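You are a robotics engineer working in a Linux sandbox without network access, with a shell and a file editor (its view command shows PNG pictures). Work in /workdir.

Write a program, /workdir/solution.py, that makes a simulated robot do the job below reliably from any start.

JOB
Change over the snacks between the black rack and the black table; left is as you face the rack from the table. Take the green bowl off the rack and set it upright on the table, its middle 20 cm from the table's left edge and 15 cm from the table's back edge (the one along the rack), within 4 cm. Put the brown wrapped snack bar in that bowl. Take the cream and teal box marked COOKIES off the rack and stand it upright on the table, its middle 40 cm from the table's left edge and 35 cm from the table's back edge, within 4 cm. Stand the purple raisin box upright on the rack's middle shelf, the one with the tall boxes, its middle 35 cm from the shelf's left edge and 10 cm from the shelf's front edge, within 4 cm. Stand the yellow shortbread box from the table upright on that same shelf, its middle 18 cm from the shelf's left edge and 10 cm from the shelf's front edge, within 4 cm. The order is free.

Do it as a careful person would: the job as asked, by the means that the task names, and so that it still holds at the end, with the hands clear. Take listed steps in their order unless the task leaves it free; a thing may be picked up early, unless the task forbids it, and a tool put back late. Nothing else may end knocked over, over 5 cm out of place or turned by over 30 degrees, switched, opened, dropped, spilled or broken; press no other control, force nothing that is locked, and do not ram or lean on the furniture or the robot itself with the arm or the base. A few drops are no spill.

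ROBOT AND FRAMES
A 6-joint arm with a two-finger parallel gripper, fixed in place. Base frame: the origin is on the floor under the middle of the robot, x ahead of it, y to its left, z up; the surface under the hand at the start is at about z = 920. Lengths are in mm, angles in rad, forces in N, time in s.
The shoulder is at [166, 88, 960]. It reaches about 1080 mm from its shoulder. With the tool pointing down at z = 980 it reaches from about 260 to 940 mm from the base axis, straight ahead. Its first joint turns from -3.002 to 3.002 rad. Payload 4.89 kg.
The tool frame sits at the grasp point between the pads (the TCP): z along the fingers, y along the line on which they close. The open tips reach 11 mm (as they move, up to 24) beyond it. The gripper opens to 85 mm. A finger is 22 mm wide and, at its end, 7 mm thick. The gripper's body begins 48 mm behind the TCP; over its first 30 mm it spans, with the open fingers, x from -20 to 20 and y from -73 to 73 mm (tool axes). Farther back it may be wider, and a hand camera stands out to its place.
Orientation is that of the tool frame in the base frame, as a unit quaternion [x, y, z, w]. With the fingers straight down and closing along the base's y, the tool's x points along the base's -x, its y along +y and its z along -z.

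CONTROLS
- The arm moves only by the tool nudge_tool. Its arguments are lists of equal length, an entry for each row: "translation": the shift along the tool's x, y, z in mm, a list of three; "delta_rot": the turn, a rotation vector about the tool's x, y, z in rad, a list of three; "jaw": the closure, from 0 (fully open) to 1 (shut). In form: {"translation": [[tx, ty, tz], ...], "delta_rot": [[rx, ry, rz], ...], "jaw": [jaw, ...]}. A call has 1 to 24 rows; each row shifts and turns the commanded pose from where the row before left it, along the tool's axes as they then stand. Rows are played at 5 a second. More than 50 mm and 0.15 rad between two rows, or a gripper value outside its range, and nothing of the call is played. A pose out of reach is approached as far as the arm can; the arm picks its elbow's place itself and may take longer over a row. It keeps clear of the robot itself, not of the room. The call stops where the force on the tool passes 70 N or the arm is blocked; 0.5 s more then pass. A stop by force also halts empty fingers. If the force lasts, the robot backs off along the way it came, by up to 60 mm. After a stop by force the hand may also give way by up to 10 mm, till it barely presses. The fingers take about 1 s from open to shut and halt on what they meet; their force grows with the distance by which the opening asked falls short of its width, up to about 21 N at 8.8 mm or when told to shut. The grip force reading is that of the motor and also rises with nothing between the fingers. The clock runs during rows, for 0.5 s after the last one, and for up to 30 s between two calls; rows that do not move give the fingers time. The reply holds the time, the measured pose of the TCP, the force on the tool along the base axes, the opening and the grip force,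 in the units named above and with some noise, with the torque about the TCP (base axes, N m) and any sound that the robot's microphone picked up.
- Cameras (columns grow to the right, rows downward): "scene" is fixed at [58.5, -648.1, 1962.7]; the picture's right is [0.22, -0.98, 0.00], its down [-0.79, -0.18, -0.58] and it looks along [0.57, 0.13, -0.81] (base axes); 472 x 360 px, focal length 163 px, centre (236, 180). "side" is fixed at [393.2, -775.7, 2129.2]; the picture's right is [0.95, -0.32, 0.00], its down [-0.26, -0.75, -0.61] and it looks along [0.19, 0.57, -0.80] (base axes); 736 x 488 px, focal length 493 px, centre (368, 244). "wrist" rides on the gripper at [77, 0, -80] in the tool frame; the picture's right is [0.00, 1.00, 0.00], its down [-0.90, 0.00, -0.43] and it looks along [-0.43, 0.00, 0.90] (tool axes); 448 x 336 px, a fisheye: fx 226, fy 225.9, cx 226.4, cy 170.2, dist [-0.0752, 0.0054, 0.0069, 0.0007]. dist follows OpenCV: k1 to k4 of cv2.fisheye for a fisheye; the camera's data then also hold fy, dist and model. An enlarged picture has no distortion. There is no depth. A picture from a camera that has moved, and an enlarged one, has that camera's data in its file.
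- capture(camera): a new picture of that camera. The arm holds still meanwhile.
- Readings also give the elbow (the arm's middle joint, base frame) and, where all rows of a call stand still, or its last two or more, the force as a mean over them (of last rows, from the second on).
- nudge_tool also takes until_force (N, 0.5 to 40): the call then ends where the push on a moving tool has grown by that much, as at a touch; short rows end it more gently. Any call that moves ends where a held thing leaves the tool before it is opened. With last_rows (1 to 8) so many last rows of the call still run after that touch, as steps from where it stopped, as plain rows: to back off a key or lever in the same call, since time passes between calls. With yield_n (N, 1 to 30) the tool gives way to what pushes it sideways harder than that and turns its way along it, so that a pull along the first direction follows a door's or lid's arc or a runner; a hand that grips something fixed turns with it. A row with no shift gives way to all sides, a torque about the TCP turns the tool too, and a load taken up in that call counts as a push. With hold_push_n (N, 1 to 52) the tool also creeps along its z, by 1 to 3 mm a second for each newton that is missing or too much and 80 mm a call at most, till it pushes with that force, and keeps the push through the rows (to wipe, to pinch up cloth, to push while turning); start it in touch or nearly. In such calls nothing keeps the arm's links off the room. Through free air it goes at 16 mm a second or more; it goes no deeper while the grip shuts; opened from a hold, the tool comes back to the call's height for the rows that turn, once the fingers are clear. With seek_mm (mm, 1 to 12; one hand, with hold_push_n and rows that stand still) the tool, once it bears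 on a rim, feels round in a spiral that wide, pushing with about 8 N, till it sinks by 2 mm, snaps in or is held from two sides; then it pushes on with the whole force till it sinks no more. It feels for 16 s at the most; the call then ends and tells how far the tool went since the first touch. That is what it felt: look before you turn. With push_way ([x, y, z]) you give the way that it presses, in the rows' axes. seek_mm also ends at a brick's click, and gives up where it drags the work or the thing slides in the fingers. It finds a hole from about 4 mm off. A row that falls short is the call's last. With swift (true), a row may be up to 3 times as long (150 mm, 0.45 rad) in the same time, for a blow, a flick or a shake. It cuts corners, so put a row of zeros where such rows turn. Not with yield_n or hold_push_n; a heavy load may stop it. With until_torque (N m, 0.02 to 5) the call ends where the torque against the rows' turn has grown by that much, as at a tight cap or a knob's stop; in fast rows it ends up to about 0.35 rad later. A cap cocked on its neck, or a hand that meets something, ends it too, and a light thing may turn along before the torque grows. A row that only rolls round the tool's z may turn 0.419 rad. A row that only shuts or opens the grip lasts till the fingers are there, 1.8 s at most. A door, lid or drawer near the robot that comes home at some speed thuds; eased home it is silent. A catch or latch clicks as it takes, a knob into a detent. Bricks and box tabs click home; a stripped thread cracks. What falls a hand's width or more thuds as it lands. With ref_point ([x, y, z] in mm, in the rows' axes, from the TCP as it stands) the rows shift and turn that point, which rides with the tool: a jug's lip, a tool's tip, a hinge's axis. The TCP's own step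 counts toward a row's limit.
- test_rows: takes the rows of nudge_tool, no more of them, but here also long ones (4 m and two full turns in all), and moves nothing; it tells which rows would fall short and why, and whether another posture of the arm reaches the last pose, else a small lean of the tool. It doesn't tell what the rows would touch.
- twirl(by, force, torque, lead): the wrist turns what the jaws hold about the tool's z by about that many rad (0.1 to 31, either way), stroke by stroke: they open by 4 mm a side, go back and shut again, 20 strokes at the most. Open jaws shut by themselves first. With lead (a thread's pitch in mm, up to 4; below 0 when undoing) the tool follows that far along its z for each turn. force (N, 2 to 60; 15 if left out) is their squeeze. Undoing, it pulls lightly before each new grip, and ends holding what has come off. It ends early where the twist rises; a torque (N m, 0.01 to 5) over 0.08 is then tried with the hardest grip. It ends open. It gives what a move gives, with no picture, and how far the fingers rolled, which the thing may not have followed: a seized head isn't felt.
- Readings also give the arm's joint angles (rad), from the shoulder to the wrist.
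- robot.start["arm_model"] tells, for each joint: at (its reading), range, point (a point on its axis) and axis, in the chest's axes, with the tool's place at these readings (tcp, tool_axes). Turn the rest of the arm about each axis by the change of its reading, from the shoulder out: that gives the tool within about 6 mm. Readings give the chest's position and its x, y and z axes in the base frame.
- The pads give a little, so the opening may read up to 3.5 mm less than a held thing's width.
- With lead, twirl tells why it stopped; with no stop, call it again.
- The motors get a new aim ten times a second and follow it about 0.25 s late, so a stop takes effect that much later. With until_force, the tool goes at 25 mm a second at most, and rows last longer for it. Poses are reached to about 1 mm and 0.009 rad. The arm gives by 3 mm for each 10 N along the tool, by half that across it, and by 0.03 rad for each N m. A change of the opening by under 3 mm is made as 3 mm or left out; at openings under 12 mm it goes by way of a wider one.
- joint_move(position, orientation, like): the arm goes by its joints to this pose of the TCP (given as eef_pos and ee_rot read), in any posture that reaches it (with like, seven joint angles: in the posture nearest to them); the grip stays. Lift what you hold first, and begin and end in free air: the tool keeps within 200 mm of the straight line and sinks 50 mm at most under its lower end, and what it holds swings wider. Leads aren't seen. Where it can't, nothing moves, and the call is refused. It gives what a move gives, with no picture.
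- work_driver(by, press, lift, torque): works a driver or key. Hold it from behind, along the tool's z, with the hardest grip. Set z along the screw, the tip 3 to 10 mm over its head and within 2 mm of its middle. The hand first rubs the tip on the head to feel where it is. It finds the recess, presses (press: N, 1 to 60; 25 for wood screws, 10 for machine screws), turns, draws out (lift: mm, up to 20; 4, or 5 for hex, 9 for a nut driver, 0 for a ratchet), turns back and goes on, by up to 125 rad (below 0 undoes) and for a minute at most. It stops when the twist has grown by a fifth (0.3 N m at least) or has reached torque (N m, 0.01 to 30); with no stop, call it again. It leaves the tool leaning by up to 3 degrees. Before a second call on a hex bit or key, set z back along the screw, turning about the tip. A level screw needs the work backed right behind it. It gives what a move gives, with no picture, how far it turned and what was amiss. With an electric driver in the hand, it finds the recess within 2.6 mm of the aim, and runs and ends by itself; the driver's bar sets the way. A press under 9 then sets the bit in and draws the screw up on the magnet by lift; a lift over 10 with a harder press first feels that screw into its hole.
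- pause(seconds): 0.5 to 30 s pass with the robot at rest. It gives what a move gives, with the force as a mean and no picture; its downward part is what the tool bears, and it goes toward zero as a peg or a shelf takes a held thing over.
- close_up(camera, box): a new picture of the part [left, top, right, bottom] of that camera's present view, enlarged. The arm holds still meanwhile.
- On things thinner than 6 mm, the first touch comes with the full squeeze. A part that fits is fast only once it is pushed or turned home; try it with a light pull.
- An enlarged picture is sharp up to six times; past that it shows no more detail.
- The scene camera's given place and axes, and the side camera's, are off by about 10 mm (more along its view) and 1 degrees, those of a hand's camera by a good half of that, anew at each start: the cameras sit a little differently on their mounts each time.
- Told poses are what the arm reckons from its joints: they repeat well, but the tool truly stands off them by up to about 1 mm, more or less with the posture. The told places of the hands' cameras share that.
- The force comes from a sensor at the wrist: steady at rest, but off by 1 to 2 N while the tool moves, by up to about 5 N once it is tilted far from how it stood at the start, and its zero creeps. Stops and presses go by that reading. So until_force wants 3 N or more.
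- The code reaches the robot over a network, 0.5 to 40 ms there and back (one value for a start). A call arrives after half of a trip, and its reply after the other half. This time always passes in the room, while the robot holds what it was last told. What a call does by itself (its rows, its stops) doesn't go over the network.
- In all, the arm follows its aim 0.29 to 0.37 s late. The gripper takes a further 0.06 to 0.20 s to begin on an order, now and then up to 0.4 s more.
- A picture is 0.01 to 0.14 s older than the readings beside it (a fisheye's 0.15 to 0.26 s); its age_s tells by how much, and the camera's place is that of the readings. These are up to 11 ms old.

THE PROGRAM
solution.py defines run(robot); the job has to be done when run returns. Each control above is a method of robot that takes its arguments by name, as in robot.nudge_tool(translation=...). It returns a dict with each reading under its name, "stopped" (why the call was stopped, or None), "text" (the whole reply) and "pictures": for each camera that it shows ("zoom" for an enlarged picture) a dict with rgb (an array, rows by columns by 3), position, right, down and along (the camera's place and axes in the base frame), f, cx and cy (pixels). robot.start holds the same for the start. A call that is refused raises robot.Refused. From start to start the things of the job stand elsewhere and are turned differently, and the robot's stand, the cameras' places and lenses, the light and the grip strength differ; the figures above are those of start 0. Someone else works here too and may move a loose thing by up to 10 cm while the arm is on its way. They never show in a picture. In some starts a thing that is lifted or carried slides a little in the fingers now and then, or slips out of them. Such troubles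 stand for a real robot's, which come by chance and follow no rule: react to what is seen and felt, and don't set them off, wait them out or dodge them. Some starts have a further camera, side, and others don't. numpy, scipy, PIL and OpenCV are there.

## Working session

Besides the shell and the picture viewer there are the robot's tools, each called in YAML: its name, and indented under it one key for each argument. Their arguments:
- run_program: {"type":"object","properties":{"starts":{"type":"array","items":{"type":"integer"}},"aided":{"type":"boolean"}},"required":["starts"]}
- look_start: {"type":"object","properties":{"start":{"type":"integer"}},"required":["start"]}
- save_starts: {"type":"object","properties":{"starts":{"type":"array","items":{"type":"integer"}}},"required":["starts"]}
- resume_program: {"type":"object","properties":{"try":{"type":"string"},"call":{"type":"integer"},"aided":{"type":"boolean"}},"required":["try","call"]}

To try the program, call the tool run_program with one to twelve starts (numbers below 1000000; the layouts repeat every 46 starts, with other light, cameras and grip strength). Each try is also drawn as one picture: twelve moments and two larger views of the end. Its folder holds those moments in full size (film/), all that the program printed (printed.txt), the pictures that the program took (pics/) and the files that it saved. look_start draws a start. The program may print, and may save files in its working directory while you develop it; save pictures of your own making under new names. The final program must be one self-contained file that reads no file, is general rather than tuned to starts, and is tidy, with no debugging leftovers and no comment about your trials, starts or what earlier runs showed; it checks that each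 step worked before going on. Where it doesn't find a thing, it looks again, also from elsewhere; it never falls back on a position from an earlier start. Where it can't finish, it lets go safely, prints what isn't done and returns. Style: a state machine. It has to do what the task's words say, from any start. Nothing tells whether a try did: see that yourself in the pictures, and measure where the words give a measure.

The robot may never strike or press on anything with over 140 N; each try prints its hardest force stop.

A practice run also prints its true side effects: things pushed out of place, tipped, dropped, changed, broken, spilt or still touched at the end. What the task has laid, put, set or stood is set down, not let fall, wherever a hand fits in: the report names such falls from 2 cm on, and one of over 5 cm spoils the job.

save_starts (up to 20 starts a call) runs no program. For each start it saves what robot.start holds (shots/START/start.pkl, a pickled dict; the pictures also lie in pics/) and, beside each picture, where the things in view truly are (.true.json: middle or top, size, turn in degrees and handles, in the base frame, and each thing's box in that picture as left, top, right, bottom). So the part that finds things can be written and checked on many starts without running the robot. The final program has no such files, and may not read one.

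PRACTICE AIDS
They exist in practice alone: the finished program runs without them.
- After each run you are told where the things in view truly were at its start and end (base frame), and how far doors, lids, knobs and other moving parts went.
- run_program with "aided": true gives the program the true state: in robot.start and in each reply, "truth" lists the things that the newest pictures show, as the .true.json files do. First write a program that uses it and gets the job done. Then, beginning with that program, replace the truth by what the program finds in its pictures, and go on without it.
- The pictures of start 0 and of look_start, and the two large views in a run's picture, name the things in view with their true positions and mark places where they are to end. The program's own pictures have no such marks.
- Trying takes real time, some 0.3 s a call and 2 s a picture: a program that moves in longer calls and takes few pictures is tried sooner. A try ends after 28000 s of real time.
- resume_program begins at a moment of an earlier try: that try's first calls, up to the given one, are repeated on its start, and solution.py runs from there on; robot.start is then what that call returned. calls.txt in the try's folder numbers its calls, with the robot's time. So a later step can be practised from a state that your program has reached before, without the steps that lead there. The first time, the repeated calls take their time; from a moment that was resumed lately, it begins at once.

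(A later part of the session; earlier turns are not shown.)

```bash
cd /workdir; cat src/00_head.py src/10_arm.py src/15_room.py src/20_motion.py
```

```text
"""Changes over the snacks between the rack and the table.

The hand camera finds the furniture and the things, a model of the arm plans every grip and path,
and a state machine (class Job) carries the steps out and checks each of them.

Lengths are in mm and angles in rad. Once the furniture is found, everything is reckoned in the room
frame: its origin is on the floor under the table's back left corner, x runs to the right along the
back edge, y towards the rack and z up.
"""
from collections import Counter
from functools import cached_property
from itertools import combinations
from types import SimpleNamespace

import cv2
import numpy as np
from scipy.ndimage import maximum_filter1d, uniform_filter1d
from scipy.optimize import least_squares
from scipy.sparse.csgraph import dijkstra
from scipy.spatial import ConvexHull
from scipy.spatial.distance import cdist
from scipy.spatial.transform import Rotation

FAR_ENOUGH = 60.0
JOINT_LEVERS = np.array([700.0, 650, 500, 300, 260, 110])


# ----------------------------------------------------------------------------
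# Small geometry
# ----------------------------------------------------------------------------
UP = np.array([0.0, 0.0, 1.0])
rad = np.radians


def vec(*values):
    return np.array(values, float)


def unit(v):
    return v / (np.linalg.norm(v, axis=-1, keepdims=True) + 1e-12)


def wrap(angle, period=2 * np.pi):
    return (angle + period / 2) % period - period / 2


def heading(angle):
    angle = np.asarray(angle, float)
    return np.stack([np.cos(angle), np.sin(angle), 0 * angle], -1)


def rotation(rotvec):
    return Rotation.from_rotvec(rotvec).as_matrix()


def rotvec(matrix):
    return Rotation.from_matrix(matrix).as_rotvec()


def about_z(angle):
    return rotation(np.multiply.outer(angle, UP))


def grid(*axes):
    """Every combination of the given values, one array for each axis."""
    return [a.ravel() for a in np.meshgrid(*[np.asarray(a, float) for a in axes], indexing="ij")]


def aim(azimuth, dip, roll):
    """Tool axes for fingers that point along an azimuth, dipped under the horizon.

    The camera hangs under the hand at roll 0 and rides on top of it at roll pi.
    """
    azimuth, dip, roll = np.broadcast_arrays(azimuth, dip, roll)
    ahead = heading(azimuth)
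    z = ahead * np.cos(dip)[..., None] - UP * np.sin(dip)[..., None]
    under = -ahead * np.sin(dip)[..., None] - UP * np.cos(dip)[..., None]
    x = under * np.cos(roll)[..., None] + np.cross(z, under) * np.sin(roll)[..., None]
    return np.stack([x, np.cross(z, x), z], -1)


class Pose:
    """A place p and axes R; both may be stacks of them."""

    def __init__(self, p, R=np.eye(3)):
        self.p, self.R = np.asarray(p, float), np.asarray(R, float)

    def __mul__(self, other):
        return Pose(self.p + (self.R @ other.p[..., None])[..., 0], self.R @ other.R)

    def __getitem__(self, index):
        return Pose(self.p[index], self.R[index])

    def inverse(self):
        back = np.swapaxes(self.R, -1, -2)
        return Pose(-(back @ self.p[..., None])[..., 0], back)

    def apply(self, points):
        return points @ np.swapaxes(self.R, -1, -2) + self.p[..., None, :]

    def shifted(self, offset):
        return Pose(self.p + offset, self.R)

    def backed(self, distance):
        return Pose(self.p - self.R[..., 2] * np.asarray(distance, float)[..., None], self.R)

    def towards(self, other, share):
        share = np.asarray(share, float)[..., None]
        turn = rotation(share * rotvec(other.R @ self.R.T))
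        return Pose(self.p + share * (other.p - self.p), turn @ self.R)

    @property
    def yaw(self):
        return np.arctan2(self.R[..., 1, 0], self.R[..., 0, 0])

    @property
    def tilt(self):
        return np.arccos(np.clip(self.R[..., 2, 2], -1, 1))


class Block:
    """A box that the robot keeps out of."""

    def __init__(self, pose, size):
        self.pose, self.half = pose, np.asarray(size, float) / 2

    @staticmethod
    def spanning(*ranges):
        ranges = np.array(ranges, float)
        return Block(Pose(ranges.mean(1)), ranges[:, 1] - ranges[:, 0])

    def beyond(self, local):
        return np.abs(local) - self.half

    def distance(self, points):
        out = self.beyond((points - self.pose.p) @ self.pose.R)
        deepest = np.maximum(np.maximum(out[..., 0], out[..., 1]), out[..., 2])
        np.maximum(out, 0, out=out)
        return np.sqrt(np.einsum("...i,...i", out, out)) + np.minimum(deepest, 0)

    def crosses(self, eye, points):
        """True for the points that the block hides from an eye."""
        start, way = (eye - self.pose.p) @ self.pose.R, (points - eye) @ self.pose.R + 1e-9
        one, other = (-self.half - start) / way, (self.half - start) / way
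        enter, leave = np.minimum(one, other).max(-1), np.maximum(one, other).min(-1)
        return (enter < leave) & (enter > 0) & (enter < 1 - 4 / np.linalg.norm(way, axis=-1))


class Drum(Block):
    """An upright cylinder that the robot keeps out of."""

    def beyond(self, local):
        out = np.abs(local) - self.half
        out[..., 0], out[..., 1] = np.hypot(local[..., 0], local[..., 1]) - self.half[0], -1e3
        return out


# ----------------------------------------------------------------------------
# The arm: kinematics, and its shape as balls (x, y, z, radius)
# ----------------------------------------------------------------------------
UPPER_ARM, FOREARM, SIDE_STEP, WRIST_LINK, HAND_LENGTH = 425.0, 392.0, 134.0, 100.0, 242.0
FULL_OPENING = 85.0
FOLDED = vec(0, -0.7, 1.65, 1.05, np.pi / 2, 0)
CAMERA_ON_HAND = Pose([77, 0, -80], np.array([[0, 1, 0], [-0.902, 0, -0.431], [-0.431, 0, 0.902]]).T)


def tip_reach(opening):
    """How far the finger tips stand beyond the TCP."""
    return np.interp(opening, [0, 20, 40, 60, 85], [24.5, 24.5, 23, 19.5, 11])


def hand_balls(opening):
    """The gripper with its camera in the tool frame."""
    tip, half = tip_reach(opening), opening / 2
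    elbow = np.interp(opening, [0, 40, 85], [55, 59, 65])
    balls = [(0, 0, -112, 40), (0, 0, -132, 40), (0, 0, -158, 42), (0, 0, -185, 41), (0, 0, -212, 41),
             (-43, 0, -94, 20), (-43, 0, -112, 20), (82, 0, -100, 22), (55, 0, -112, 12), (0, 0, -86, 30)]
    for side in (-1, 1):
        balls += [(x, side * y, -58, 10) for x in (-10, 10) for y in (6, 18)]
        balls += [(x, side * (half + 4), tip - 4, 4) for x in (-7, 7)]
        balls += [(x, side * (half + 7), tip - z, 7) for x in (-4, 4) for z in (14, 26)]
        balls += [(0, side * (half + 12), tip - 44, 14), (0, side * (half + 19), tip - 54, 14),
                  (0, side * (half + 19 + elbow) / 2, (tip - 54 - 88) / 2, 14), (0, side * elbow, -88, 14),
                  (0, side * 34, -76, 19)]
    return np.array(balls, float)


class Arm:
    def __init__(self, start):
        model = start["arm_model"]
        self.low, self.high = np.delete(np.array(model["range"], float), 2, axis=0).T
        self.pivot_on_base = vec(*start["chest position"]) + model["point"][0]
        self.stuck_at = []
        self.stand_in(Pose(np.zeros(3)))

    def stand_in(self, base):
        """From now on work in the frame in which the robot's base has this pose."""
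        self.base = base
        self.pivot = base.apply(self.pivot_on_base[None])[0]
        self.own_blocks = [Block(base * Pose([-62, -178, 1120]), [62, 62, 660]),
                           Block(base * Pose([-55, -172, 1530]), [160, 160, 170]),
                           Block(base * Pose([20, -50, 500]), [300, 360, 620])]

    def links(self, q):
        q = np.atleast_2d(q)
        out, left = heading(q[:, 0] + self.base.yaw), heading(q[:, 0] + self.base.yaw + np.pi / 2)

        def leaning(angle):
            return out * np.sin(angle)[:, None] + UP * np.cos(angle)[:, None]

        elbow = self.pivot + UPPER_ARM * leaning(q[:, 1])
        wrist = elbow + FOREARM * leaning(q[:, 1] + q[:, 2])
        pitch = q[:, 1] + q[:, 2] - q[:, 3]
        link = leaning(pitch + np.pi / 2)
        z = -leaning(pitch) * np.sin(q[:, 4:5]) + left * np.cos(q[:, 4:5])
        x = -link * np.cos(q[:, 5:]) - np.cross(z, link) * np.sin(q[:, 5:])
        tcp = wrist + SIDE_STEP * left + WRIST_LINK * link + HAND_LENGTH * z
        return left, elbow, wrist, link, Pose(tcp, np.stack([x, np.cross(z, x), z], -1))

    def forward(self, q):
        tool = self.links(q)[-1]
        return tool if np.ndim(q) == 2 else tool[0]

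    def inverse(self, tool):
        """Joint angles for a stack of tool poses; rows of NaN where there are none."""
        p, R = np.reshape(tool.p, (-1, 3)), np.reshape(tool.R, (-1, 3, 3))
        x, z = R[..., 0], R[..., 2]
        centre = p - HAND_LENGTH * z - self.pivot
        with np.errstate(invalid="ignore", divide="ignore"):
            turn = np.arctan2(centre[:, 1], centre[:, 0]) - np.arcsin(SIDE_STEP / np.hypot(*centre.T[:2]))
            out, left = heading(turn), heading(turn + np.pi / 2)
            q5 = np.arccos(np.clip((z * left).sum(1), -1, 1))
            pitch = np.arctan2(-(z * out).sum(1), -z[:, 2])
            link = out * np.cos(pitch)[:, None] - UP * np.sin(pitch)[:, None]
            wrist = centre - WRIST_LINK * link
            far, high = (wrist * out).sum(1), wrist[:, 2]
            q3 = np.arccos((far ** 2 + high ** 2 - UPPER_ARM ** 2 - FOREARM ** 2) / (2 * UPPER_ARM * FOREARM))
            q2 = np.arctan2(far, high) - np.arctan2(FOREARM * np.sin(q3), UPPER_ARM + FOREARM * np.cos(q3))
            middle = (self.low[3] + self.high[3]) / 2
            q4 = wrap(q2 + q3 - pitch - middle) + middle
            q6 = np.arctan2(-(x * np.cross(z, link)).sum(1), -(x * link).sum(1))
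            q = np.stack([wrap(turn - self.base.yaw), q2, q3, q4, q5, q6], 1)
            q[~self.within_range(q)] = np.nan
        return q

    def within_range(self, q):
        """True where the joints are off their stops and the arm is neither singular nor folded on to itself."""
        inside = ((q > self.low + 0.04) & (q < self.high - 0.04)).all(1)
        wrist_out = (UPPER_ARM * np.sin(q[:, 1]) + FOREARM * np.sin(q[:, 1] + q[:, 2])
                     + WRIST_LINK * np.cos(q[:, 1] + q[:, 2] - q[:, 3]))
        return inside & (q[:, 2] > 0.14) & (q[:, 2] < 2.72) & (np.abs(np.sin(q[:, 4])) > 0.25) & (wrist_out > 90)

    def clearance(self, q, opening, blocks, load=None, load_blocks=None):
        """The least gap between the robot (with the points of a load) and the blocks or itself."""
        q = np.atleast_2d(q)
        gaps = np.full(len(q), -np.inf)
        valid = np.flatnonzero(np.isfinite(q).all(1))
        for first in range(0, len(valid), 400):
            part = valid[first:first + 400]
            gaps[part] = self._clearance(q[part], opening, blocks, load, load_blocks)
        for posture in self.stuck_at:
            gaps = np.fmin(gaps, 0.1 * np.abs((q - posture) * JOINT_LEVERS).sum(1) - 10)
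        return gaps

    def _clearance(self, q, opening, blocks, load, load_blocks):
        left, elbow, wrist, link, tool = self.links(q)
        shoulder = np.broadcast_to(self.pivot, elbow.shape)
        centre = tool.p - HAND_LENGTH * tool.R[..., 2]
        rods = [(shoulder + 138 * left, elbow + 138 * left, 48, 9), (elbow + 14 * left, elbow + 210 * left, 66, 5),
                (elbow + 7 * left, wrist + 7 * left, 43, 11), (wrist - 22 * left, wrist + 100 * left, 43, 5),
                (centre - 123 * link, centre - 30 * link, 43, 4), (centre - 26 * tool.R[..., 2], centre, 43, 2)]
        centres = [a[:, None] + np.linspace(0, 1, n)[:, None] * (b - a)[:, None] for a, b, _, n in rods]
        radii = [np.full(n, float(radius)) for _, _, radius, n in rods]
        hand = hand_balls(opening)
        outer, outer_radii = tool.apply(hand[:, :3]), hand[:, 3]
        points, sizes = np.concatenate(centres + [outer], 1), np.concatenate(radii + [outer_radii])
        gap = least_gap(points, sizes, blocks + self.own_blocks)
        if TABLE in blocks:
            # The shoulder's cap keeps to its circle, so a smaller gap will do for it.
            gap = np.minimum(gap, 2.5 * (TABLE.distance(shoulder + 180 * left) - 60))
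        if load is not None:
            carried = tool.apply(load)
            gap = np.minimum(gap, least_gap(carried, 0, (blocks if load_blocks is None else load_blocks)))
            outer, outer_radii = np.concatenate([outer, carried], 1), np.concatenate([outer_radii, 0 * load[:, 0]])
        own = [(shoulder - 160 * UP, shoulder, 70), (shoulder, shoulder + 150 * left, 65)] + [r[:3] for r in rods[:3]]
        for a, b, radius in own:
            gap = np.minimum(gap, (distance_to_rod(outer, a, b) - outer_radii).min(1) - radius)
        for a, b, radius in own[:3]:
            gap = np.minimum(gap, distance_to_rod(np.concatenate(centres[3:], 1), a, b).min(1) - 43 - radius + 10)
        return gap


def least_gap(points, radii, blocks):
    """For each row of balls, the least gap to any block; gaps are told up to FAR_ENOUGH."""
    gap = np.full(len(points), FAR_ENOUGH)
    reach = np.max(radii) + FAR_ENOUGH
    low, high = points.min((0, 1)) - reach, points.max((0, 1)) + reach
    for block in blocks:
        extent = np.abs(block.pose.R) @ block.half
        if (block.pose.p + extent > low).all() and (block.pose.p - extent < high).all():
            gap = np.minimum(gap, (block.distance(points) - radii).min(1))
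    return gap


def distance_to_rod(points, a, b):
    along, offset = (b - a)[:, None], points - a[:, None]
    share = np.clip((offset * along).sum(-1) / (along * along).sum(-1), 0, 1)
    return np.linalg.norm(offset - share[..., None] * along, axis=-1)


# ----------------------------------------------------------------------------
# The furniture, in the room frame, and the things of the job
# ----------------------------------------------------------------------------
TABLE_Z, TABLE_LENGTH, TABLE_DEPTH = 920.0, 1475.0, 829.0
SHELF_Z, SHELF_LEFT, SHELF_FRONT = 1265.0, -81.0, 39.0
POSTS, POST_Y = (-72.0, 778.0), 45.0

TABLE = Block.spanning((0, TABLE_LENGTH), (-TABLE_DEPTH, 0), (0, TABLE_Z))
SHELF = Block.spanning((-90, 795), (34, 650), (1224, SHELF_Z))
RACK = [Block.spanning((-90, 795), (34, 650), (0, 957)), Block.spanning((-90, 795), (34, 650), (1538, 2300)),
        Block.spanning((300, 795), (10, 100), (1578, 1700))]
RACK += [Drum(Pose([x, POST_Y, 1150]), [42, 42, 2300]) for x in POSTS]
# Where the stock on the shelf and the gear on the table are kept.
STOCK = [Block.spanning((632, 700), (45, 245), (SHELF_Z, 1430)), Block.spanning((-20, 400), (465, 650), (SHELF_Z, 1490)),
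         Block.spanning((400, 795), (350, 650), (SHELF_Z, 1490)), Block.spanning((0, 120), (-670, -390), (900, 955)),
         Block.spanning((790, TABLE_LENGTH), (-TABLE_DEPTH, -400), (TABLE_Z, 1000))]
FURNITURE = [TABLE, SHELF] + RACK + STOCK
# Where a thing that has not been seen yet may stand.
UNSEEN_ON_TABLE = Block.spanning((40, 760), (-560, 0), (TABLE_Z, TABLE_Z + 140))
UNSEEN_ON_SHELF = Block.spanning((60, 640), (30, 470), (SHELF_Z, SHELF_Z + 140))
< truncated lines 331-356 >
...None:
            self.top = top_under(pose.p)

    def block(self, pose=None):
        return Block(pose or self.pose, self.size)

    def whereabouts(self):
        """A block that holds the thing, wherever it may be."""
        if self.pose is None:
            return UNSEEN_ON_SHELF if self.on_shelf else UNSEEN_ON_TABLE
        if self.doubt:
            return Block(Pose(self.pose.p, about_z(self.pose.yaw)), self.size + vec(2, 2, 0) * self.doubt)
        return self.block()

    def corners(self):
        return np.stack(grid(*np.outer(self.size, [-0.5, 0.5])), 1)

    def outline(self):
        """Points on the edges, in the thing's own frame."""
        points = np.stack(grid(*[np.linspace(-0.5, 0.5, int(side / 28) + 2) for side in self.size]), 1)
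        return points[(np.abs(points) > 0.49).sum(1) >= 2] * self.size

    @property
    def on_shelf(self):
        return self.top == SHELF_Z

    @property
    def upright(self):
        return self.pose.tilt < 0.2

    def strayed(self, before):
        """How far the thing's outline now lies from where it lay in an earlier pose."""
        return np.abs(self.block(before).distance(self.pose.apply(self.outline()))).max()

    def resting(self, pose):
        """The pose in which the thing comes to rest when it is let go in another."""
        k = np.argmax(np.abs(pose.R[2]))
        turn = np.cross(pose.R[:, k] * np.sign(pose.R[2, k]), UP)
        return Pose([*pose.p[:2], top_under(pose.p) + self.size[k] / 2],
                    rotation(unit(turn) * np.arcsin(np.linalg.norm(turn))) @ pose.R)

    def standing_at(self, places, yaws):
        return Pose(places + UP * self.size[2] / 2, about_z(yaws))


class Box(Thing):
    attitudes = [np.eye(3), rotation([np.pi / 2, 0, 0]), rotation([0, np.pi / 2, 0])]
    grip_force, pad_give, open_to, run_up = 13.0, 2.2, FULL_OPENING, 75.0

    @property
    def release_to(self):
        return self.width + 32


class Bar(Thing):
    grip_force, open_to, run_up, release_to = 10.0, 74.0, 70.0, 50.0

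    def corners(self):
        """A pillow, widest at its seams."""
        return np.concatenate([super().corners() * [0.74, 0.7, 1], super().corners()[::2] * [1, 1, 0]])


class Bowl(Thing):
    PROFILE = np.array([(31, 0), (45, 9), (57, 23), (66, 38), (71, 49)], float)
    WALL_SLOPE = rad(62)
    grip_force, open_to, run_up, release_to = None, 38.0, 50.0, 34.0

    def __init__(self, *details):
        super().__init__(*details)
        self.width = 5.0

    def block(self, pose=None):
        return Drum(pose or self.pose, self.size)

    def strayed(self, before):
        return np.linalg.norm(self.pose.p - before.p)

    def contains(self, pose):
        if pose is None or self.pose is None:
            return False
        return np.hypot(*(pose.p - self.pose.p)[:2]) < 45 and abs(pose.p[2] - self.pose.p[2]) < 45

    def rings(self, count, profile):
        ring = heading(np.linspace(0, 2 * np.pi, count, endpoint=False))
        return np.concatenate([ring * r + UP * (z - self.size[2] / 2) for r, z in profile])

    def corners(self):
        return self.rings(36, self.PROFILE)

    def outline(self):
        return self.rings(16, self.PROFILE[::2])


def job_things():
    """The things in the order in which they are best moved."""
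    green, teal, yellow, purple, brown = (-0.38, -0.21), (-0.8, 0), (0.16, -0.7), (0.4, 0.33), (0.24, -0.27)
    shelf_corner = vec(SHELF_LEFT, SHELF_FRONT, SHELF_Z)
    return [Bowl("green bowl", (142, 142, 49), [green], 0.25, SHELF_Z, (200, -150, TABLE_Z)),
            Box("cookie box", (162, 37, 124), [teal], 1.0, SHELF_Z, (400, -350, TABLE_Z)),
            Box("shortbread box", (150, 45, 75), [yellow], 0.4, TABLE_Z, tuple(shelf_corner + (180, 100, 0))),
            Box("raisin box", (98, 36, 135), [purple], 0.4, TABLE_Z, tuple(shelf_corner + (350, 100, 0))),
            Bar("snack bar", (125, 34, 21), [brown], 0.3, TABLE_Z, None)]


# ----------------------------------------------------------------------------
# Paths
# ----------------------------------------------------------------------------
class Trouble(Exception):
    """A step did not work out; the job looks again and goes on from what it sees."""


class Space:
    """What a move has to keep clear of, with the hand as it is for that move."""

    def __init__(self, arm, blocks, opening, load=None, load_blocks=None):
        self.arm, self.blocks, self.opening, self.load, self.load_blocks = arm, blocks, opening, load, load_blocks

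    def gaps(self, q):
        return self.arm.clearance(q, self.opening, self.blocks, self.load, self.load_blocks)

    def gaps_at(self, tools):
        return self.gaps(self.arm.inverse(tools))

    def straight(self, a, b):
        """Joint angles along the straight way between two tool poses, or None."""
        steps = max(np.linalg.norm(b.p - a.p) / 8, np.linalg.norm(rotvec(b.R @ a.R.T)) / 0.025)
        path = self.arm.inverse(a.towards(b, np.linspace(0, 1, int(steps) + 2)))
        return path if np.abs(np.diff(path, axis=0)).max() < 0.2 else None

    @staticmethod
    def by_joints(a, b):
        return np.linspace(a, b, int(np.abs((b - a) * JOINT_LEVERS).sum() / 14) + 2)

    def _passable(self, q, ends, margin):
        """True for postures that keep the margin, which shrinks near the route's ends to what there is."""
        wanted = np.full(len(q), margin)
        for end, gap in zip(*ends):
            wanted = np.minimum(wanted, gap - 2 + 0.04 * np.abs((q - end) * JOINT_LEVERS).sum(1))
        fine = self.arm.within_range(q) | (np.abs(q - ends[0][0]).max(1) < 0.3)
        if self.load is not None:
            fine &= self._carried_well(self.arm.forward(q), self.arm.forward(ends[0]))
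        fine[fine] = self.gaps(q[fine]) >= wanted[fine]
        return fine

    def _carried_well(self, tools, ends):
        """True where the load leans no more than at the route's ends, and is not out over the floor."""
        leans = np.arccos(np.clip(tools.R[:, 2] @ ends.R[:, 2].T, -1, 1)).sum(1)
        middle = self.load.mean(0, keepdims=True)
        left = min(ends.apply(middle)[:, 0, 0].min() - 10, 70)
        return (leans < np.arccos(min(ends.R[0, 2] @ ends.R[1, 2], 1)) + 0.24) & (tools.apply(middle)[:, 0, 0] > left)

    def _leg(self, a, b, ends, margin):
        """A clear way from a to b by the joints or in a straight line, or None."""
        for way in (lambda: self.by_joints(a, b), lambda: self.straight(self.arm.forward(a), self.arm.forward(b))):
            path = way()
            if path is not None and np.abs(path[[0, -1]] - [a, b]).max() < 0.05:
                if self._passable(path[::5], ends, margin).all() and self._passable(path, ends, margin).all():
                    return path
        return None

    def _stations(self, start, goal, count, rng):
        """Postures to pass through: round both ends, and between them."""
        a, b = self.arm.forward(start), self.arm.forward(goal)
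        share = np.clip(rng.uniform(-0.4, 1.4, count), 0, 1)
        tools = a.towards(b, share)
        spread = rng.uniform(0.1, 1, (count, 1))
        offset = rng.normal([0, -110, 20], [150, 130, 110], (count, 3)) * spread
        turn = rng.normal(0, 1.1, count) * spread[:, 0] ** 1.5
        turn[::5] = rng.uniform(-np.pi, np.pi, len(turn[::5]))
        q = self.arm.inverse(Pose(tools.p + offset, about_z(turn) @ tools.R))
        if self.load is None:
            blend = start + share[:, None] * (goal - start) + rng.normal(0, 0.45, (count, 6)) * spread
            folded = blend.copy()
            folded[:, 1:4] = FOLDED[1:4] + rng.normal(0, 0.3, (count, 3))
            q = np.concatenate([q, blend, folded[::2]])
        return rng.permutation(q[self.arm.within_range(q)])

    def _chain(self, nodes, ends, margin):
        """A chain of clear legs from the first node to the second by way of neighbours, or None."""
        cost = cdist(nodes * JOINT_LEVERS, nodes * JOINT_LEVERS)
        rank = cost.argsort(1).argsort(1)
        rank[:2] //= 4
        i, j = np.nonzero(np.triu(np.minimum(rank, rank.T) <= 12, 1))
        clear = self._passable((nodes[i] + nodes[j]) / 2, ends, margin)
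        graph, checked = np.zeros_like(cost), set()
        graph[i[clear], j[clear]] = cost[i[clear], j[clear]]
        for _ in range(120):
            before = dijkstra(graph, directed=False, indices=1, return_predecessors=True)[1]
            if before[0] < 0:
                break
            chain = [0]
            while chain[-1] != 1:
                chain.append(before[chain[-1]])
            for i, j in zip(chain, chain[1:]):
                if (i, j) not in checked and self._leg(nodes[i], nodes[j], ends, margin) is None:
                    graph[i, j] = graph[j, i] = 0
                    break
                checked.add((i, j))
            else:
                return nodes[chain]
        return None

    def route(self, start, goal, margin=24.0):
        """A short, clear path between two postures, or None."""
        ends = np.array([start, goal]), self.gaps(np.array([start, goal]))
        direct = self._leg(start, goal, ends, margin)
        if direct is not None:
            return direct
        rng = np.random.default_rng(1)
        for count, margin in ((150, margin), (500, margin * 0.75), (1000, margin * 0.5)):
            stations = self._stations(start, goal, count * 6, rng)[:count * 4]
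            chain = self._chain(np.concatenate([ends[0], stations[self._passable(stations, ends, margin)][:count]]),
                                ends, margin)
            if chain is not None:
                return self._cut_short(chain, ends, margin)
        return None

    def _cut_short(self, chain, ends, margin):
        legs, at = [], 0
        while at < len(chain) - 1:
            for ahead in range(len(chain) - 1, at, -1):
                leg = self._leg(chain[at], chain[ahead], ends, margin)
                if leg is not None:
                    legs.append(leg)
                    at = ahead
                    break
        return np.concatenate(legs)


class Driver:
    """Sends moves to the robot and keeps its last reading, in the arm's working frame."""

    def __init__(self, robot):
        self.robot, self.reading, self.arm = robot, robot.start, Arm(robot.start)
        self.jaw, self.give = 0.0, None

    @property
    def tool(self):
        return self.arm.base * Pose(self.reading["eef_pos"], Rotation.from_quat(self.reading["ee_rot"]).as_matrix())

    @property
    def joints(self):
        return np.delete(np.array(self.reading["joint angles"], float), 2)

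    @property
    def opening(self):
        return self.reading["opening"]

    @property
    def grip(self):
        return self.reading["grasp_force"]

    @property
    def force(self):
        return self.arm.base.R @ self.reading["wrist_force"]

    def play(self, tools, jaws=None, **options):
        """Goes through up to 24 tool poses; tells why the call was stopped, if it was."""
        now = self.tool
        before = Pose(np.concatenate([[now.p], tools.p[:-1]]), np.concatenate([[now.R], tools.R[:-1]]))
        steps = before.inverse() * tools
        jaws = np.full(len(tools.p), self.jaw) if jaws is None else np.asarray(jaws, float)
        self.reading = self.robot.nudge_tool(translation=steps.p.tolist(), delta_rot=rotvec(steps.R).tolist(),
                                             jaw=jaws.tolist(), **options)
        self.jaw = float(jaws[-1])
        return self.reading["stopped"]

    def rest(self):
        """Lets the arm and its readings settle."""
        self.reading = self.robot.pause(seconds=0.5)

    def set_opening(self, opening, rows=1):
        """Moves the fingers, gently if there are several rows for it."""
        jaw = float(np.clip(1 - opening / FULL_OPENING, 0, 1))
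        for _ in range(3):
            ramp = np.linspace(np.clip(1 - self.opening / FULL_OPENING, 0, 1), jaw, rows + 1)[1:]
            if not self.play(self.tool.towards(self.tool, np.zeros(rows + 2)), [*ramp, jaw, jaw]):
                break

    def gauge_grip(self):
        """Learns how far the fingers give for each newton, from the force with which they shut on nothing."""
        self.set_opening(0)
        self.give = 5.7 / np.clip(self.grip, 12, 60) + 0.1
        self.set_opening(FULL_OPENING)

    def squeeze(self, touch, force):
        """Shuts the fingers with a given force on a thing that they touch at a given opening."""
        for _ in range(3):
            asked = touch - force * self.give
            self.set_opening(touch + 4.5)
            self.set_opening(asked)
            if abs(self.grip - force) < 0.35 * force or self.grip < 1.5:
                break
            touch = asked + self.grip * self.give

    def line(self, tool, step, **options):
        """Goes straight to a tool pose, by about step mm a row."""
        start = self.tool
        rows = int(max(np.linalg.norm(tool.p - start.p), 250 * np.linalg.norm(rotvec(tool.R @ start.R.T))) / step) + 1
        for part in np.array_split(np.arange(1, rows + 1), (rows + 23) // 24):
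            stopped = self.play(start.towards(tool, part / rows), **options)
            if stopped:
                return stopped
        return None

    def follow(self, path, pace):
        """Plays a path of postures with soft starts and ends; pace is a share of the top speed."""
        tools = self.arm.forward(path)
        shifts = np.linalg.norm(np.diff(tools.p, axis=0), axis=1)
        turns = np.linalg.norm(rotvec(tools.R[1:] @ np.swapaxes(tools.R[:-1], 1, 2)), axis=1)
        effort = np.maximum.reduce([shifts / 44, turns / 0.13, np.abs(np.diff(path, axis=0)).max(1) / 0.15])
        along = np.concatenate([[0], np.cumsum(effort / np.broadcast_to(pace, len(path))[1:] + 1e-9)])
        calls = int(along[-1] / 20.5) + 1
        for call in range(calls):
            length = along[-1] / calls
            rows = int(np.ceil(length)) + 3
            speed = np.minimum(np.minimum(np.arange(1, rows + 1), np.arange(rows, 0, -1)) / 4, 1)
            marks = length * (call + np.cumsum(speed) / speed.sum())
            leg = self.arm.forward(np.stack([np.interp(marks, along, column) for column in path.T], 1))
            stopped = self.play(leg) or self.short_of(leg[-1])
            if stopped:
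                if "held thing" not in stopped:
                    self.note_stuck(path)
                return stopped
        return None

    def short_of(self, tool):
        error = self.tool.inverse() * tool
        return "the arm fell short" if np.linalg.norm(error.p) > 12 or np.linalg.norm(rotvec(error.R)) > 0.07 else None

    def note_stuck(self, path):
        """Marks the posture just ahead on a path, so that later plans keep away from it."""
        away = np.abs((path - self.joints) * JOINT_LEVERS).sum(1)
        here = np.argmin(away)
        self.arm.stuck_at.append(path[here + np.argmin(np.abs(away[here:] - 100))])
```

```bash
cd /workdir; sed -n 18,52p src/15_room.py; cat src/30_plan.py
```

```text
         Block.spanning((790, TABLE_LENGTH), (-TABLE_DEPTH, -400), (TABLE_Z, 1000))]
FURNITURE = [TABLE, SHELF] + RACK + STOCK
# Where a thing that has not been seen yet may stand.
UNSEEN_ON_TABLE = Block.spanning((40, 760), (-560, 0), (TABLE_Z, TABLE_Z + 140))
UNSEEN_ON_SHELF = Block.spanning((60, 640), (30, 470), (SHELF_Z, SHELF_Z + 140))


def top_under(point):
    return SHELF_Z if point[2] > SHELF_Z and point[1] > SHELF_FRONT - 10 else TABLE_Z


class Thing:
    """A loose thing. Its axes: x along its length, y through its thickness, z up when it stands upright.

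    Its hues are the logarithms of red over green and blue over green; pale tells how much white belongs to it.
    """
    attitudes, pad_give = [np.eye(3)], 0.3

    def __init__(self, name, size, hues, pale, top, goal):
        self.name, self.size, self.hues, self.pale = name, vec(*size), np.array(hues), pale
        self.top, self.goal, self.width = top, goal and vec(*goal), size[1]
        self.pose, self.doubt = None, 0.0

    @property
    def pose(self):
        return self._pose

    @pose.setter
    def pose(self, pose):
        self._pose = pose
        if pose is not None:
            self.top = top_under(pose.p)

    def block(self, pose=None):
        return Block(pose or self.pose, self.size)


# ----------------------------------------------------------------------------
# Grips, places and viewpoints
# ----------------------------------------------------------------------------
class Options:
    """Equally long stacks of candidates that are filtered and sorted together."""

    def __init__(self, **stacks):
        self.__dict__.update(stacks)

    def __getitem__(self, index):
        return Options(**{name: stack[index] for name, stack in vars(self).items()})

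    def __len__(self):
        return len(self.cost)

    def cheapest_first(self):
        return self[np.argsort(self.cost, kind="stable")[:np.isfinite(self.cost).sum()]]


def crowding(gap, least, ample):
    """A cost that grows as a gap shrinks from ample to least, and forbids less."""
    with np.errstate(invalid="ignore"):
        return np.where(gap >= least, 30 * np.clip((ample - gap) / (ample - least), 0, 1) ** 2, np.inf)


def hand_gap(tools, opening, block):
    balls = hand_balls(opening)
    return (block.distance(tools.apply(balls[:, :3])) - balls[:, 3]).min(-1)


def box_grips(thing):
    """Grips across the thickness of a box that stands on a narrow side.

    A grip is: tool (where the fingers close), way_in (their direction), hold (the thing in the tool
    frame once they have closed) and cost. A skewed grip turns the box as the fingers close.
    """
    pose = thing.pose
    lengthwise = np.cross(pose.R[:, 1], UP)
    if np.linalg.norm(lengthwise) < 0.9:
        return None
    length, height = np.abs(unit(lengthwise) @ pose.R) @ thing.size, np.abs(pose.R[2]) @ thing.size
    end, skew, dip, roll, inset, depth = grid(
        [0, np.pi], rad([0, -8, 8, -16, 16, -24, 24]), rad(np.r_[12:30:3, 30:76:5]), [0, np.pi],
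        [18, 24, 32, 42, 56, length / 2], [12, 20, 30, 40, 50])
    azimuth = np.arctan2(lengthwise[1], lengthwise[0]) + end
    point = pose.p - heading(azimuth) * (length / 2 - inset)[:, None] + UP * (height / 2 - depth)[:, None]
    tool, square = Pose(point, aim(azimuth + skew, dip, roll)), Pose(point, aim(azimuth, dip, roll))
    lever = np.abs(length / 2 - inset - 5 * np.cos(dip))
    bite = depth + tip_reach(thing.width) * np.sin(dip) + 11 * np.cos(dip)
    cost = 0.008 * lever ** 2 + 0.04 * np.degrees(skew) ** 2 + 2 * (roll > 0)
    cost += np.interp(bite, [20, 42, 60], [84, 18, 0])
    cost += crowding(np.minimum(hand_gap(tool, FULL_OPENING, thing.block()), 99), 5, 10)
    knuckles = square.apply(vec(0, 0, -28) + np.outer([-11, 11], [1, 0, 0]))
    cost[(palm_gap(square, thing) < 5) | (thing.block().distance(knuckles).min(1) < 0)] = np.inf
    way_in = unit(tool.R[..., 2] * [1, 1, 0.25 if thing.on_shelf else 1])
    return Options(tool=tool, way_in=way_in, hold=square.inverse() * pose, cost=cost)


def palm_gap(tools, thing):
    """The gap between a gripped thing and the hand, fingers aside."""
    balls = hand_balls(thing.width)
    balls = balls[balls[:, 2] < -50]
    return (thing.block().distance(tools.apply(balls[:, :3])) - balls[:, 3]).min(-1)


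def box_pinches(thing):
    """Slanted pinches low on an end of an upright box, for one that offers no square grip."""
    pose, (length, thickness, height) = thing.pose, thing.size
    end, skew, dip, roll, level = grid([0, np.pi], rad(np.arange(-57.5, 58, 2.5)), rad(np.arange(5, 33, 2.5)),
                                       [0, np.pi], [0.36, 0.5, 0.68])
    azimuth, slant, side = pose.yaw + end, np.abs(skew), np.where(skew >= 0, 1, -1)[:, None]
    corner = pose.p - heading(azimuth) * length / 2 + heading(azimuth + np.pi / 2) * side * thickness / 2
    cover = np.clip((FULL_OPENING - 10 - thickness / np.cos(slant)) / np.maximum(np.tan(slant), 1e-3), 5, 30)
    across = np.minimum((thickness / np.cos(slant) + cover * np.tan(slant)) / 2, 39)
    way_in = heading(azimuth + skew)
    rise = UP * (height * (level - 0.5))[:, None]
    point = corner + way_in * (cover - 11)[:, None] - heading(azimuth + skew + np.pi / 2) * side * across[:, None]
    square = Pose(pose.p - heading(azimuth) * (length / 2 - 20 + 12 * slant[:, None]) + rise, aim(azimuth, dip, roll))
    cost = np.degrees(slant) + 0.15 * np.maximum(np.degrees(slant) - 42, 0) ** 2 + 12 * level
    return Options(tool=Pose(point + rise, aim(azimuth + skew, dip, roll)), way_in=way_in,
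                   hold=square.inverse() * pose, cost=cost)


def bar_grips(bar):
    """Grips from above on the middle of the bar."""
    if abs(bar.pose.R[2, 1]) > 0.5:
        return None
    end, skew, dip, slide = grid([0, np.pi], rad([0, -10, 10, -20, 20, -30, 30]),
                                 rad([45, 55, 65, 75, 90, 105, 115, 125]), [0, -15, 15, -28, 28])
    azimuth = bar.pose.yaw + end
    axes, square = aim(azimuth + skew, dip, 0), aim(azimuth, dip, 0)
    tips = bar.pose.p + bar.pose.R[:, 0] * slide[:, None] + UP * (11 * np.abs(np.cos(dip)) - 6)[:, None]
    point = tips - axes[..., 2] * tip_reach(bar.width)
    cost = 0.3 * np.abs(np.degrees(dip) - 90) + 0.05 * np.degrees(skew) ** 2 + 0.6 * np.abs(slide)
    return Options(tool=Pose(point, axes), way_in=axes[..., 2], hold=Pose(point, square).inverse() * bar.pose, cost=cost)


def bowl_grips(bowl):
    """Grips on the bowl's wall, one finger inside and one outside; the wall swings parallel to them."""
    if not bowl.upright:
        return None
    azimuth, dip, roll = grid(rad(np.arange(0, 360, 5)), rad(np.arange(28, 63, 3.4)), [np.pi / 2, -np.pi / 2])
    wall = bowl.pose.p - heading(azimuth) * 62 + UP * (36 - bowl.size[2] / 2)
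    tool = Pose(wall, aim(azimuth, dip, roll)).backed(9 + 0 * dip)
    square = Pose(wall, aim(azimuth, Bowl.WALL_SLOPE, roll)).backed(9 + 0 * dip)
    return Options(tool=tool, way_in=tool.R[..., 2], hold=square.inverse() * bowl.pose,
                   cost=0.03 * np.degrees(Bowl.WALL_SLOPE - dip) ** 2)


class Planner:
    def __init__(self, driver, things):
        self.driver, self.arm, self.things = driver, driver.arm, things
        self.bowl, self.bar = things[0], things[-1]

    def blocks(self, *but):
        """All that is in the room, but for the given things and blocks."""
        if self.bowl in but and self.bowl.contains(self.bar.pose):
            but += (self.bar,)
        return ([block for block in FURNITURE if block not in but]
                + [thing.whereabouts() for thing in self.things if thing not in but])

    def space(self, opening, *but):
        return Space(self.arm, self.blocks(*but), opening)

    def carrying(self, thing, hold, *load_may_touch, sag=0.0):
        """The space for the hand with a thing in it, which may have slid down in the fingers by sag."""
        outline = thing.outline()
        outline[outline[:, 2] < 0] -= UP * sag
        return Space(self.arm, self.blocks(thing), thing.width, hold.apply(outline), self.blocks(thing, *load_may_touch))

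    def grips(self, thing, pinch=False):
        """The grips that the arm can make, best first, each with a pose before it and one after it."""
        maker = box_pinches if pinch else {Bowl: bowl_grips, Bar: bar_grips, Box: box_grips}[type(thing)]
        grips = maker(thing)
        if grips is None:
            return []
        grips = grips.cheapest_first()
        opening = thing.open_to
        grips.before = grips.tool.shifted(-grips.way_in * thing.run_up)
        grips.cost += crowding(self.space(opening, thing, TABLE).gaps_at(grips.tool), 5, 18)
        grips.cost[hand_gap(grips.tool, opening, TABLE) < 3] = np.inf
        grips.cost[Space(self.arm, [TABLE], opening).gaps_at(grips.tool.shifted(UP * 10)) < 12] = np.inf
        grips = grips.cheapest_first()
        grips.cost += crowding(self.space(opening).gaps_at(grips.before), 7, 20)
        grips.cost += self.strain(self.arm.inverse(grips.tool))
        return grips.cheapest_first()

    def strain(self, q):
        """A cost for postures with little room to move on."""
        to_stop = np.minimum(q - self.arm.low, self.arm.high - q).min(1)
        cost = crowding(q[:, 2], 0.14, 0.5) + crowding(to_stop, 0.04, 0.15) + crowding(np.sin(q[:, 4]), 0.25, 0.4)
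        folded = np.fmax([-0.5 - q[:, 1], q[:, 2] - 2.4, (q[:, 4] - 2.35) * np.sin(q[:, 5]) ** 2], 0)
        return cost / 3 + 40 * folded.sum(0)

    def lift_off(self, thing, tool, hold, low=False):
        """The pose to which a gripped thing is first raised."""
        support = SHELF if thing.on_shelf else TABLE
        space = self.carrying(thing, hold, support, *([self.bowl] if isinstance(thing, Bar) else []))
        rise, back = grid([10] if low else [10, 16, 24, 32, 42, 52], [0, 12, 25, 45])
        tools = Pose(tool.p + UP * rise[:, None] + unit((self.arm.pivot - tool.p) * [1, 1, 0]) * back[:, None],
                     np.tile(tool.R, (len(rise), 1, 1)))
        q = self.arm.inverse(tools)
        cost = crowding(space.gaps(q), 2, 22) + self.strain(q) - 0.5 * rise + 0.15 * back
        return tools[np.argmin(cost)] if np.isfinite(cost).any() else None

    def way_out(self, thing):
        """A pose straight back from the thing that the hand is at, reached without nearing anything else."""
        tool, space = self.driver.tool, self.space(thing.open_to, thing)
        back = -tool.R[:, 2]
        for distance in (90, 55, 25):
            for way in (back + 0.3 * UP, back, back * [1, 1, 0.3], back * [1, 1, 0], UP):
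                goal = tool.shifted(unit(way) * distance)
                path = space.straight(tool, goal)
                if path is not None and space.gaps(path).min() > min(space.gaps(path[0])[0] - 1, 8):
                    return goal
        return None

    def goal_poses(self, thing):
        """Poses in which the thing has reached its goal, and what each costs."""
        if isinstance(thing, Bar):
            yaw = rad(np.arange(0, 360, 15))
            places = self.bowl.pose.p + UP * 19 - heading(yaw) * 8
            return Pose(places, about_z(yaw) @ rotation([0, rad(20), 0])), 0 * yaw
        yaw, dx, dy = grid(rad(np.arange(0, 360, 10)), [0, -13, 13], [0, -13, 13])
        return thing.standing_at(thing.goal + np.stack([dx, dy, 0 * dx], 1), yaw), np.hypot(dx, dy) * 1.2

    def places(self, thing, hold, poses, cost, joints, low=False):
        """Of the poses for a held thing, those that the arm can set it down in and draw back from."""
        support = SHELF if poses.p[0, 2] > SHELF_Z else TABLE
        touched = [self.bowl] if isinstance(thing, Bar) else []
        places = Options(pose=poses, tool=poses * hold.inverse(), cost=cost.copy())
        q = self.arm.inverse(places.tool)
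        places.cost += self.strain(q) + 0.008 * np.linalg.norm((q - joints) * JOINT_LEVERS, axis=1)
        places = places.cheapest_first()
        opening = thing.release_to
        down = Space(self.arm, self.blocks(thing, *touched), opening, hold.apply(thing.outline()),
                     self.blocks(thing, support, *touched))
        places.cost += crowding(down.gaps_at(places.tool), 6, 24)
        places = places.cheapest_first()
        rises, raised = vec(10) if low else vec(52, 40, 26), self.carrying(thing, hold, support)
        costs = [crowding(raised.gaps_at(places.tool.shifted(UP * rise)), 7, 20) + 0.6 * (rises[0] - rise) for rise in rises]
        places.above = places.tool.shifted(np.outer(rises[np.argmin(costs, 0)], UP))
        places.cost += np.min(costs, 0)
        way_out = places.tool.R[..., 2] * [1, 1, 0.3 if support is SHELF and not isinstance(thing, Bowl) else 1]
        places.after = places.tool.shifted(-unit(way_out) * 70)
        places.cost += crowding(self.space(opening, thing).gaps_at(places.after), 7, 20)
        return places.cheapest_first()

    def carry_route(self, thing, hold, start, place, low=False):
        goal = self.arm.inverse(place.above)[0]
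        if low:
            return self.carrying(thing, hold, SHELF).route(start, goal, 12)
        for sag in (24, 0):
            path = self.carrying(thing, hold, sag=sag).route(start, goal, 22)
            if path is not None:
                return path
        return None

    def transfer(self, thing, poses, cost, pinch=False):
        """The best way to take the thing to one of the poses, or None."""
        grips = self.grips(thing, pinch)
        if not len(grips):
            return None
        kinds = np.c_[grips.tool.R[:, 2], np.sign(grips.hold.R[:, 2, 0]) * isinstance(thing, Box)]
        for detail in (kinds, np.c_[kinds, np.round(grips.hold.p / 25)]):
            firsts = np.sort(np.unique(np.round(detail, 2), axis=0, return_index=True)[1])
            for total, grip, place in self.pairs(thing, grips[firsts[:150]], poses, cost, pinch):
                raised = self.lift_off(thing, grip.tool, grip.hold, pinch)
                if raised is None:
                    continue
                if self.carry_route(thing, grip.hold, self.arm.inverse(raised)[0], place, pinch) is None:
                    continue
                path = self.space(thing.open_to).route(self.driver.joints, self.arm.inverse(grip.before)[0])
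                if path is not None:
                    return SimpleNamespace(grip=grip, path=path, poses=poses, pose_cost=cost, low=pinch, place=place,
                                           cost=total)
        return None

    def pairs(self, thing, grips, poses, cost, low, count=3):
        """The few best pairs of a grip and a place, by the sum of their costs."""
        pairs = []
        for i in range(len(grips)):
            grip = grips[i]
            if len(pairs) == count and grip.cost + cost.min() + 6 > pairs[-1][0]:
                break
            places = self.places(thing, grip.hold, poses, cost, self.arm.inverse(grip.tool)[0], low)
            if len(places):
                pairs = sorted(pairs + [(grip.cost + places.cost[0], grip, places[0])], key=lambda p: p[0])[:count]
        return pairs

    def parking_poses(self, thing):
        """Upright poses on the thing's own surface from which it is easy to take it on."""
        if thing.on_shelf:
            x, y, turn = grid(np.arange(300, 520, 35), [135, 160], rad(np.arange(0, 360, 10)))
            z = SHELF_Z
        else:
            x, y, turn = grid(np.arange(200, 620, 80), np.arange(-600, -140, 90), rad(np.arange(0, 360, 20)))
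            z = TABLE_Z
        poses = thing.standing_at(np.stack([x, y, 0 * x + z], 1), turn)
        offset = poses.p - self.arm.pivot
        bearing = np.arctan2(offset[:, 1], offset[:, 0])
        facing = wrap(turn - (rad(72) if thing.on_shelf else bearing), np.pi)
        cost = 0.03 * np.degrees(facing) ** 2 + 0.1 * np.abs(np.hypot(offset[:, 0], offset[:, 1]) - 650)
        cost += 0.03 * np.linalg.norm(poses.p - thing.pose.p, axis=1)
        if not thing.on_shelf:
            hand = poses.p[:, None] - heading(bearing + facing)[:, None] * vec(130, 230)[:, None] + UP * vec(50, 90)[:, None]
            cost += crowding(least_gap(hand, 50, self.blocks(thing, TABLE)), -40, 50) * 2
            for other in self.things:
                if other is not thing and other.goal is not None and other.goal[2] == z:
                    cost[np.linalg.norm((poses.p - other.goal)[:, :2], axis=1) < 190] = np.inf
        keep = np.argsort(cost)[:250]
        return poses[keep], cost[keep]

    def viewpoints(self, target, distance, space, hidden, least, taken):
        """Postures, best first, from which the hand camera sees a point freely and unlike in the views taken."""
        azimuth, dip, roll, scale, aside = grid(rad(np.arange(-150, 180, 15)), rad(np.arange(0, 116, 11.5)),
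                                                rad([0, 80, -80, 165, -165]), [0.8, 1, 1.25, 1.55], [-0.3, -0.1])
        axes = aim(azimuth, dip, roll)
        sight = unit(axes @ CAMERA_ON_HAND.R[:, 2] + (axes @ CAMERA_ON_HAND.R[:, 1]) * aside[:, None])
        eye = target - sight * (distance * scale)[:, None]
        q = self.arm.inverse(Pose(eye - axes @ CAMERA_ON_HAND.p, axes))
        cost = (self.strain(q) + 50 * np.abs(np.log(scale)) + 0.7 * np.degrees(np.arccos(-sight[:, 2]))
                + 0.015 * np.linalg.norm((q - self.driver.joints) * JOINT_LEVERS, axis=1))
        cost += 25 * (target[2] > SHELF_Z) * (1 - unit(sight[:, :2])[:, 1])
        for view in taken:
            cost += 40 * np.clip(1 - np.linalg.norm(eye - view.camera.p, axis=1) / (0.45 * distance), 0, 1)
            cost += 12 * np.clip(axes[..., 1] @ view.camera.R[:, 0], 0, 1)
        views = Options(q=q, eye=eye, cost=cost).cheapest_first()
        ray = views.eye[:, None] + np.linspace(0, 0.8, 16)[:, None] * (target - views.eye)[:, None]
        unsure = [thing for thing in self.things if thing.pose is None or thing.doubt]
        views.cost += crowding(least_gap(ray, 0, self.blocks(*hidden, *unsure)), 15, 50)
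        views = views.cheapest_first()[:2500]
        views.cost += crowding(space.gaps(views.q), least, FAR_ENOUGH) / 2
        return views.cheapest_first()
```

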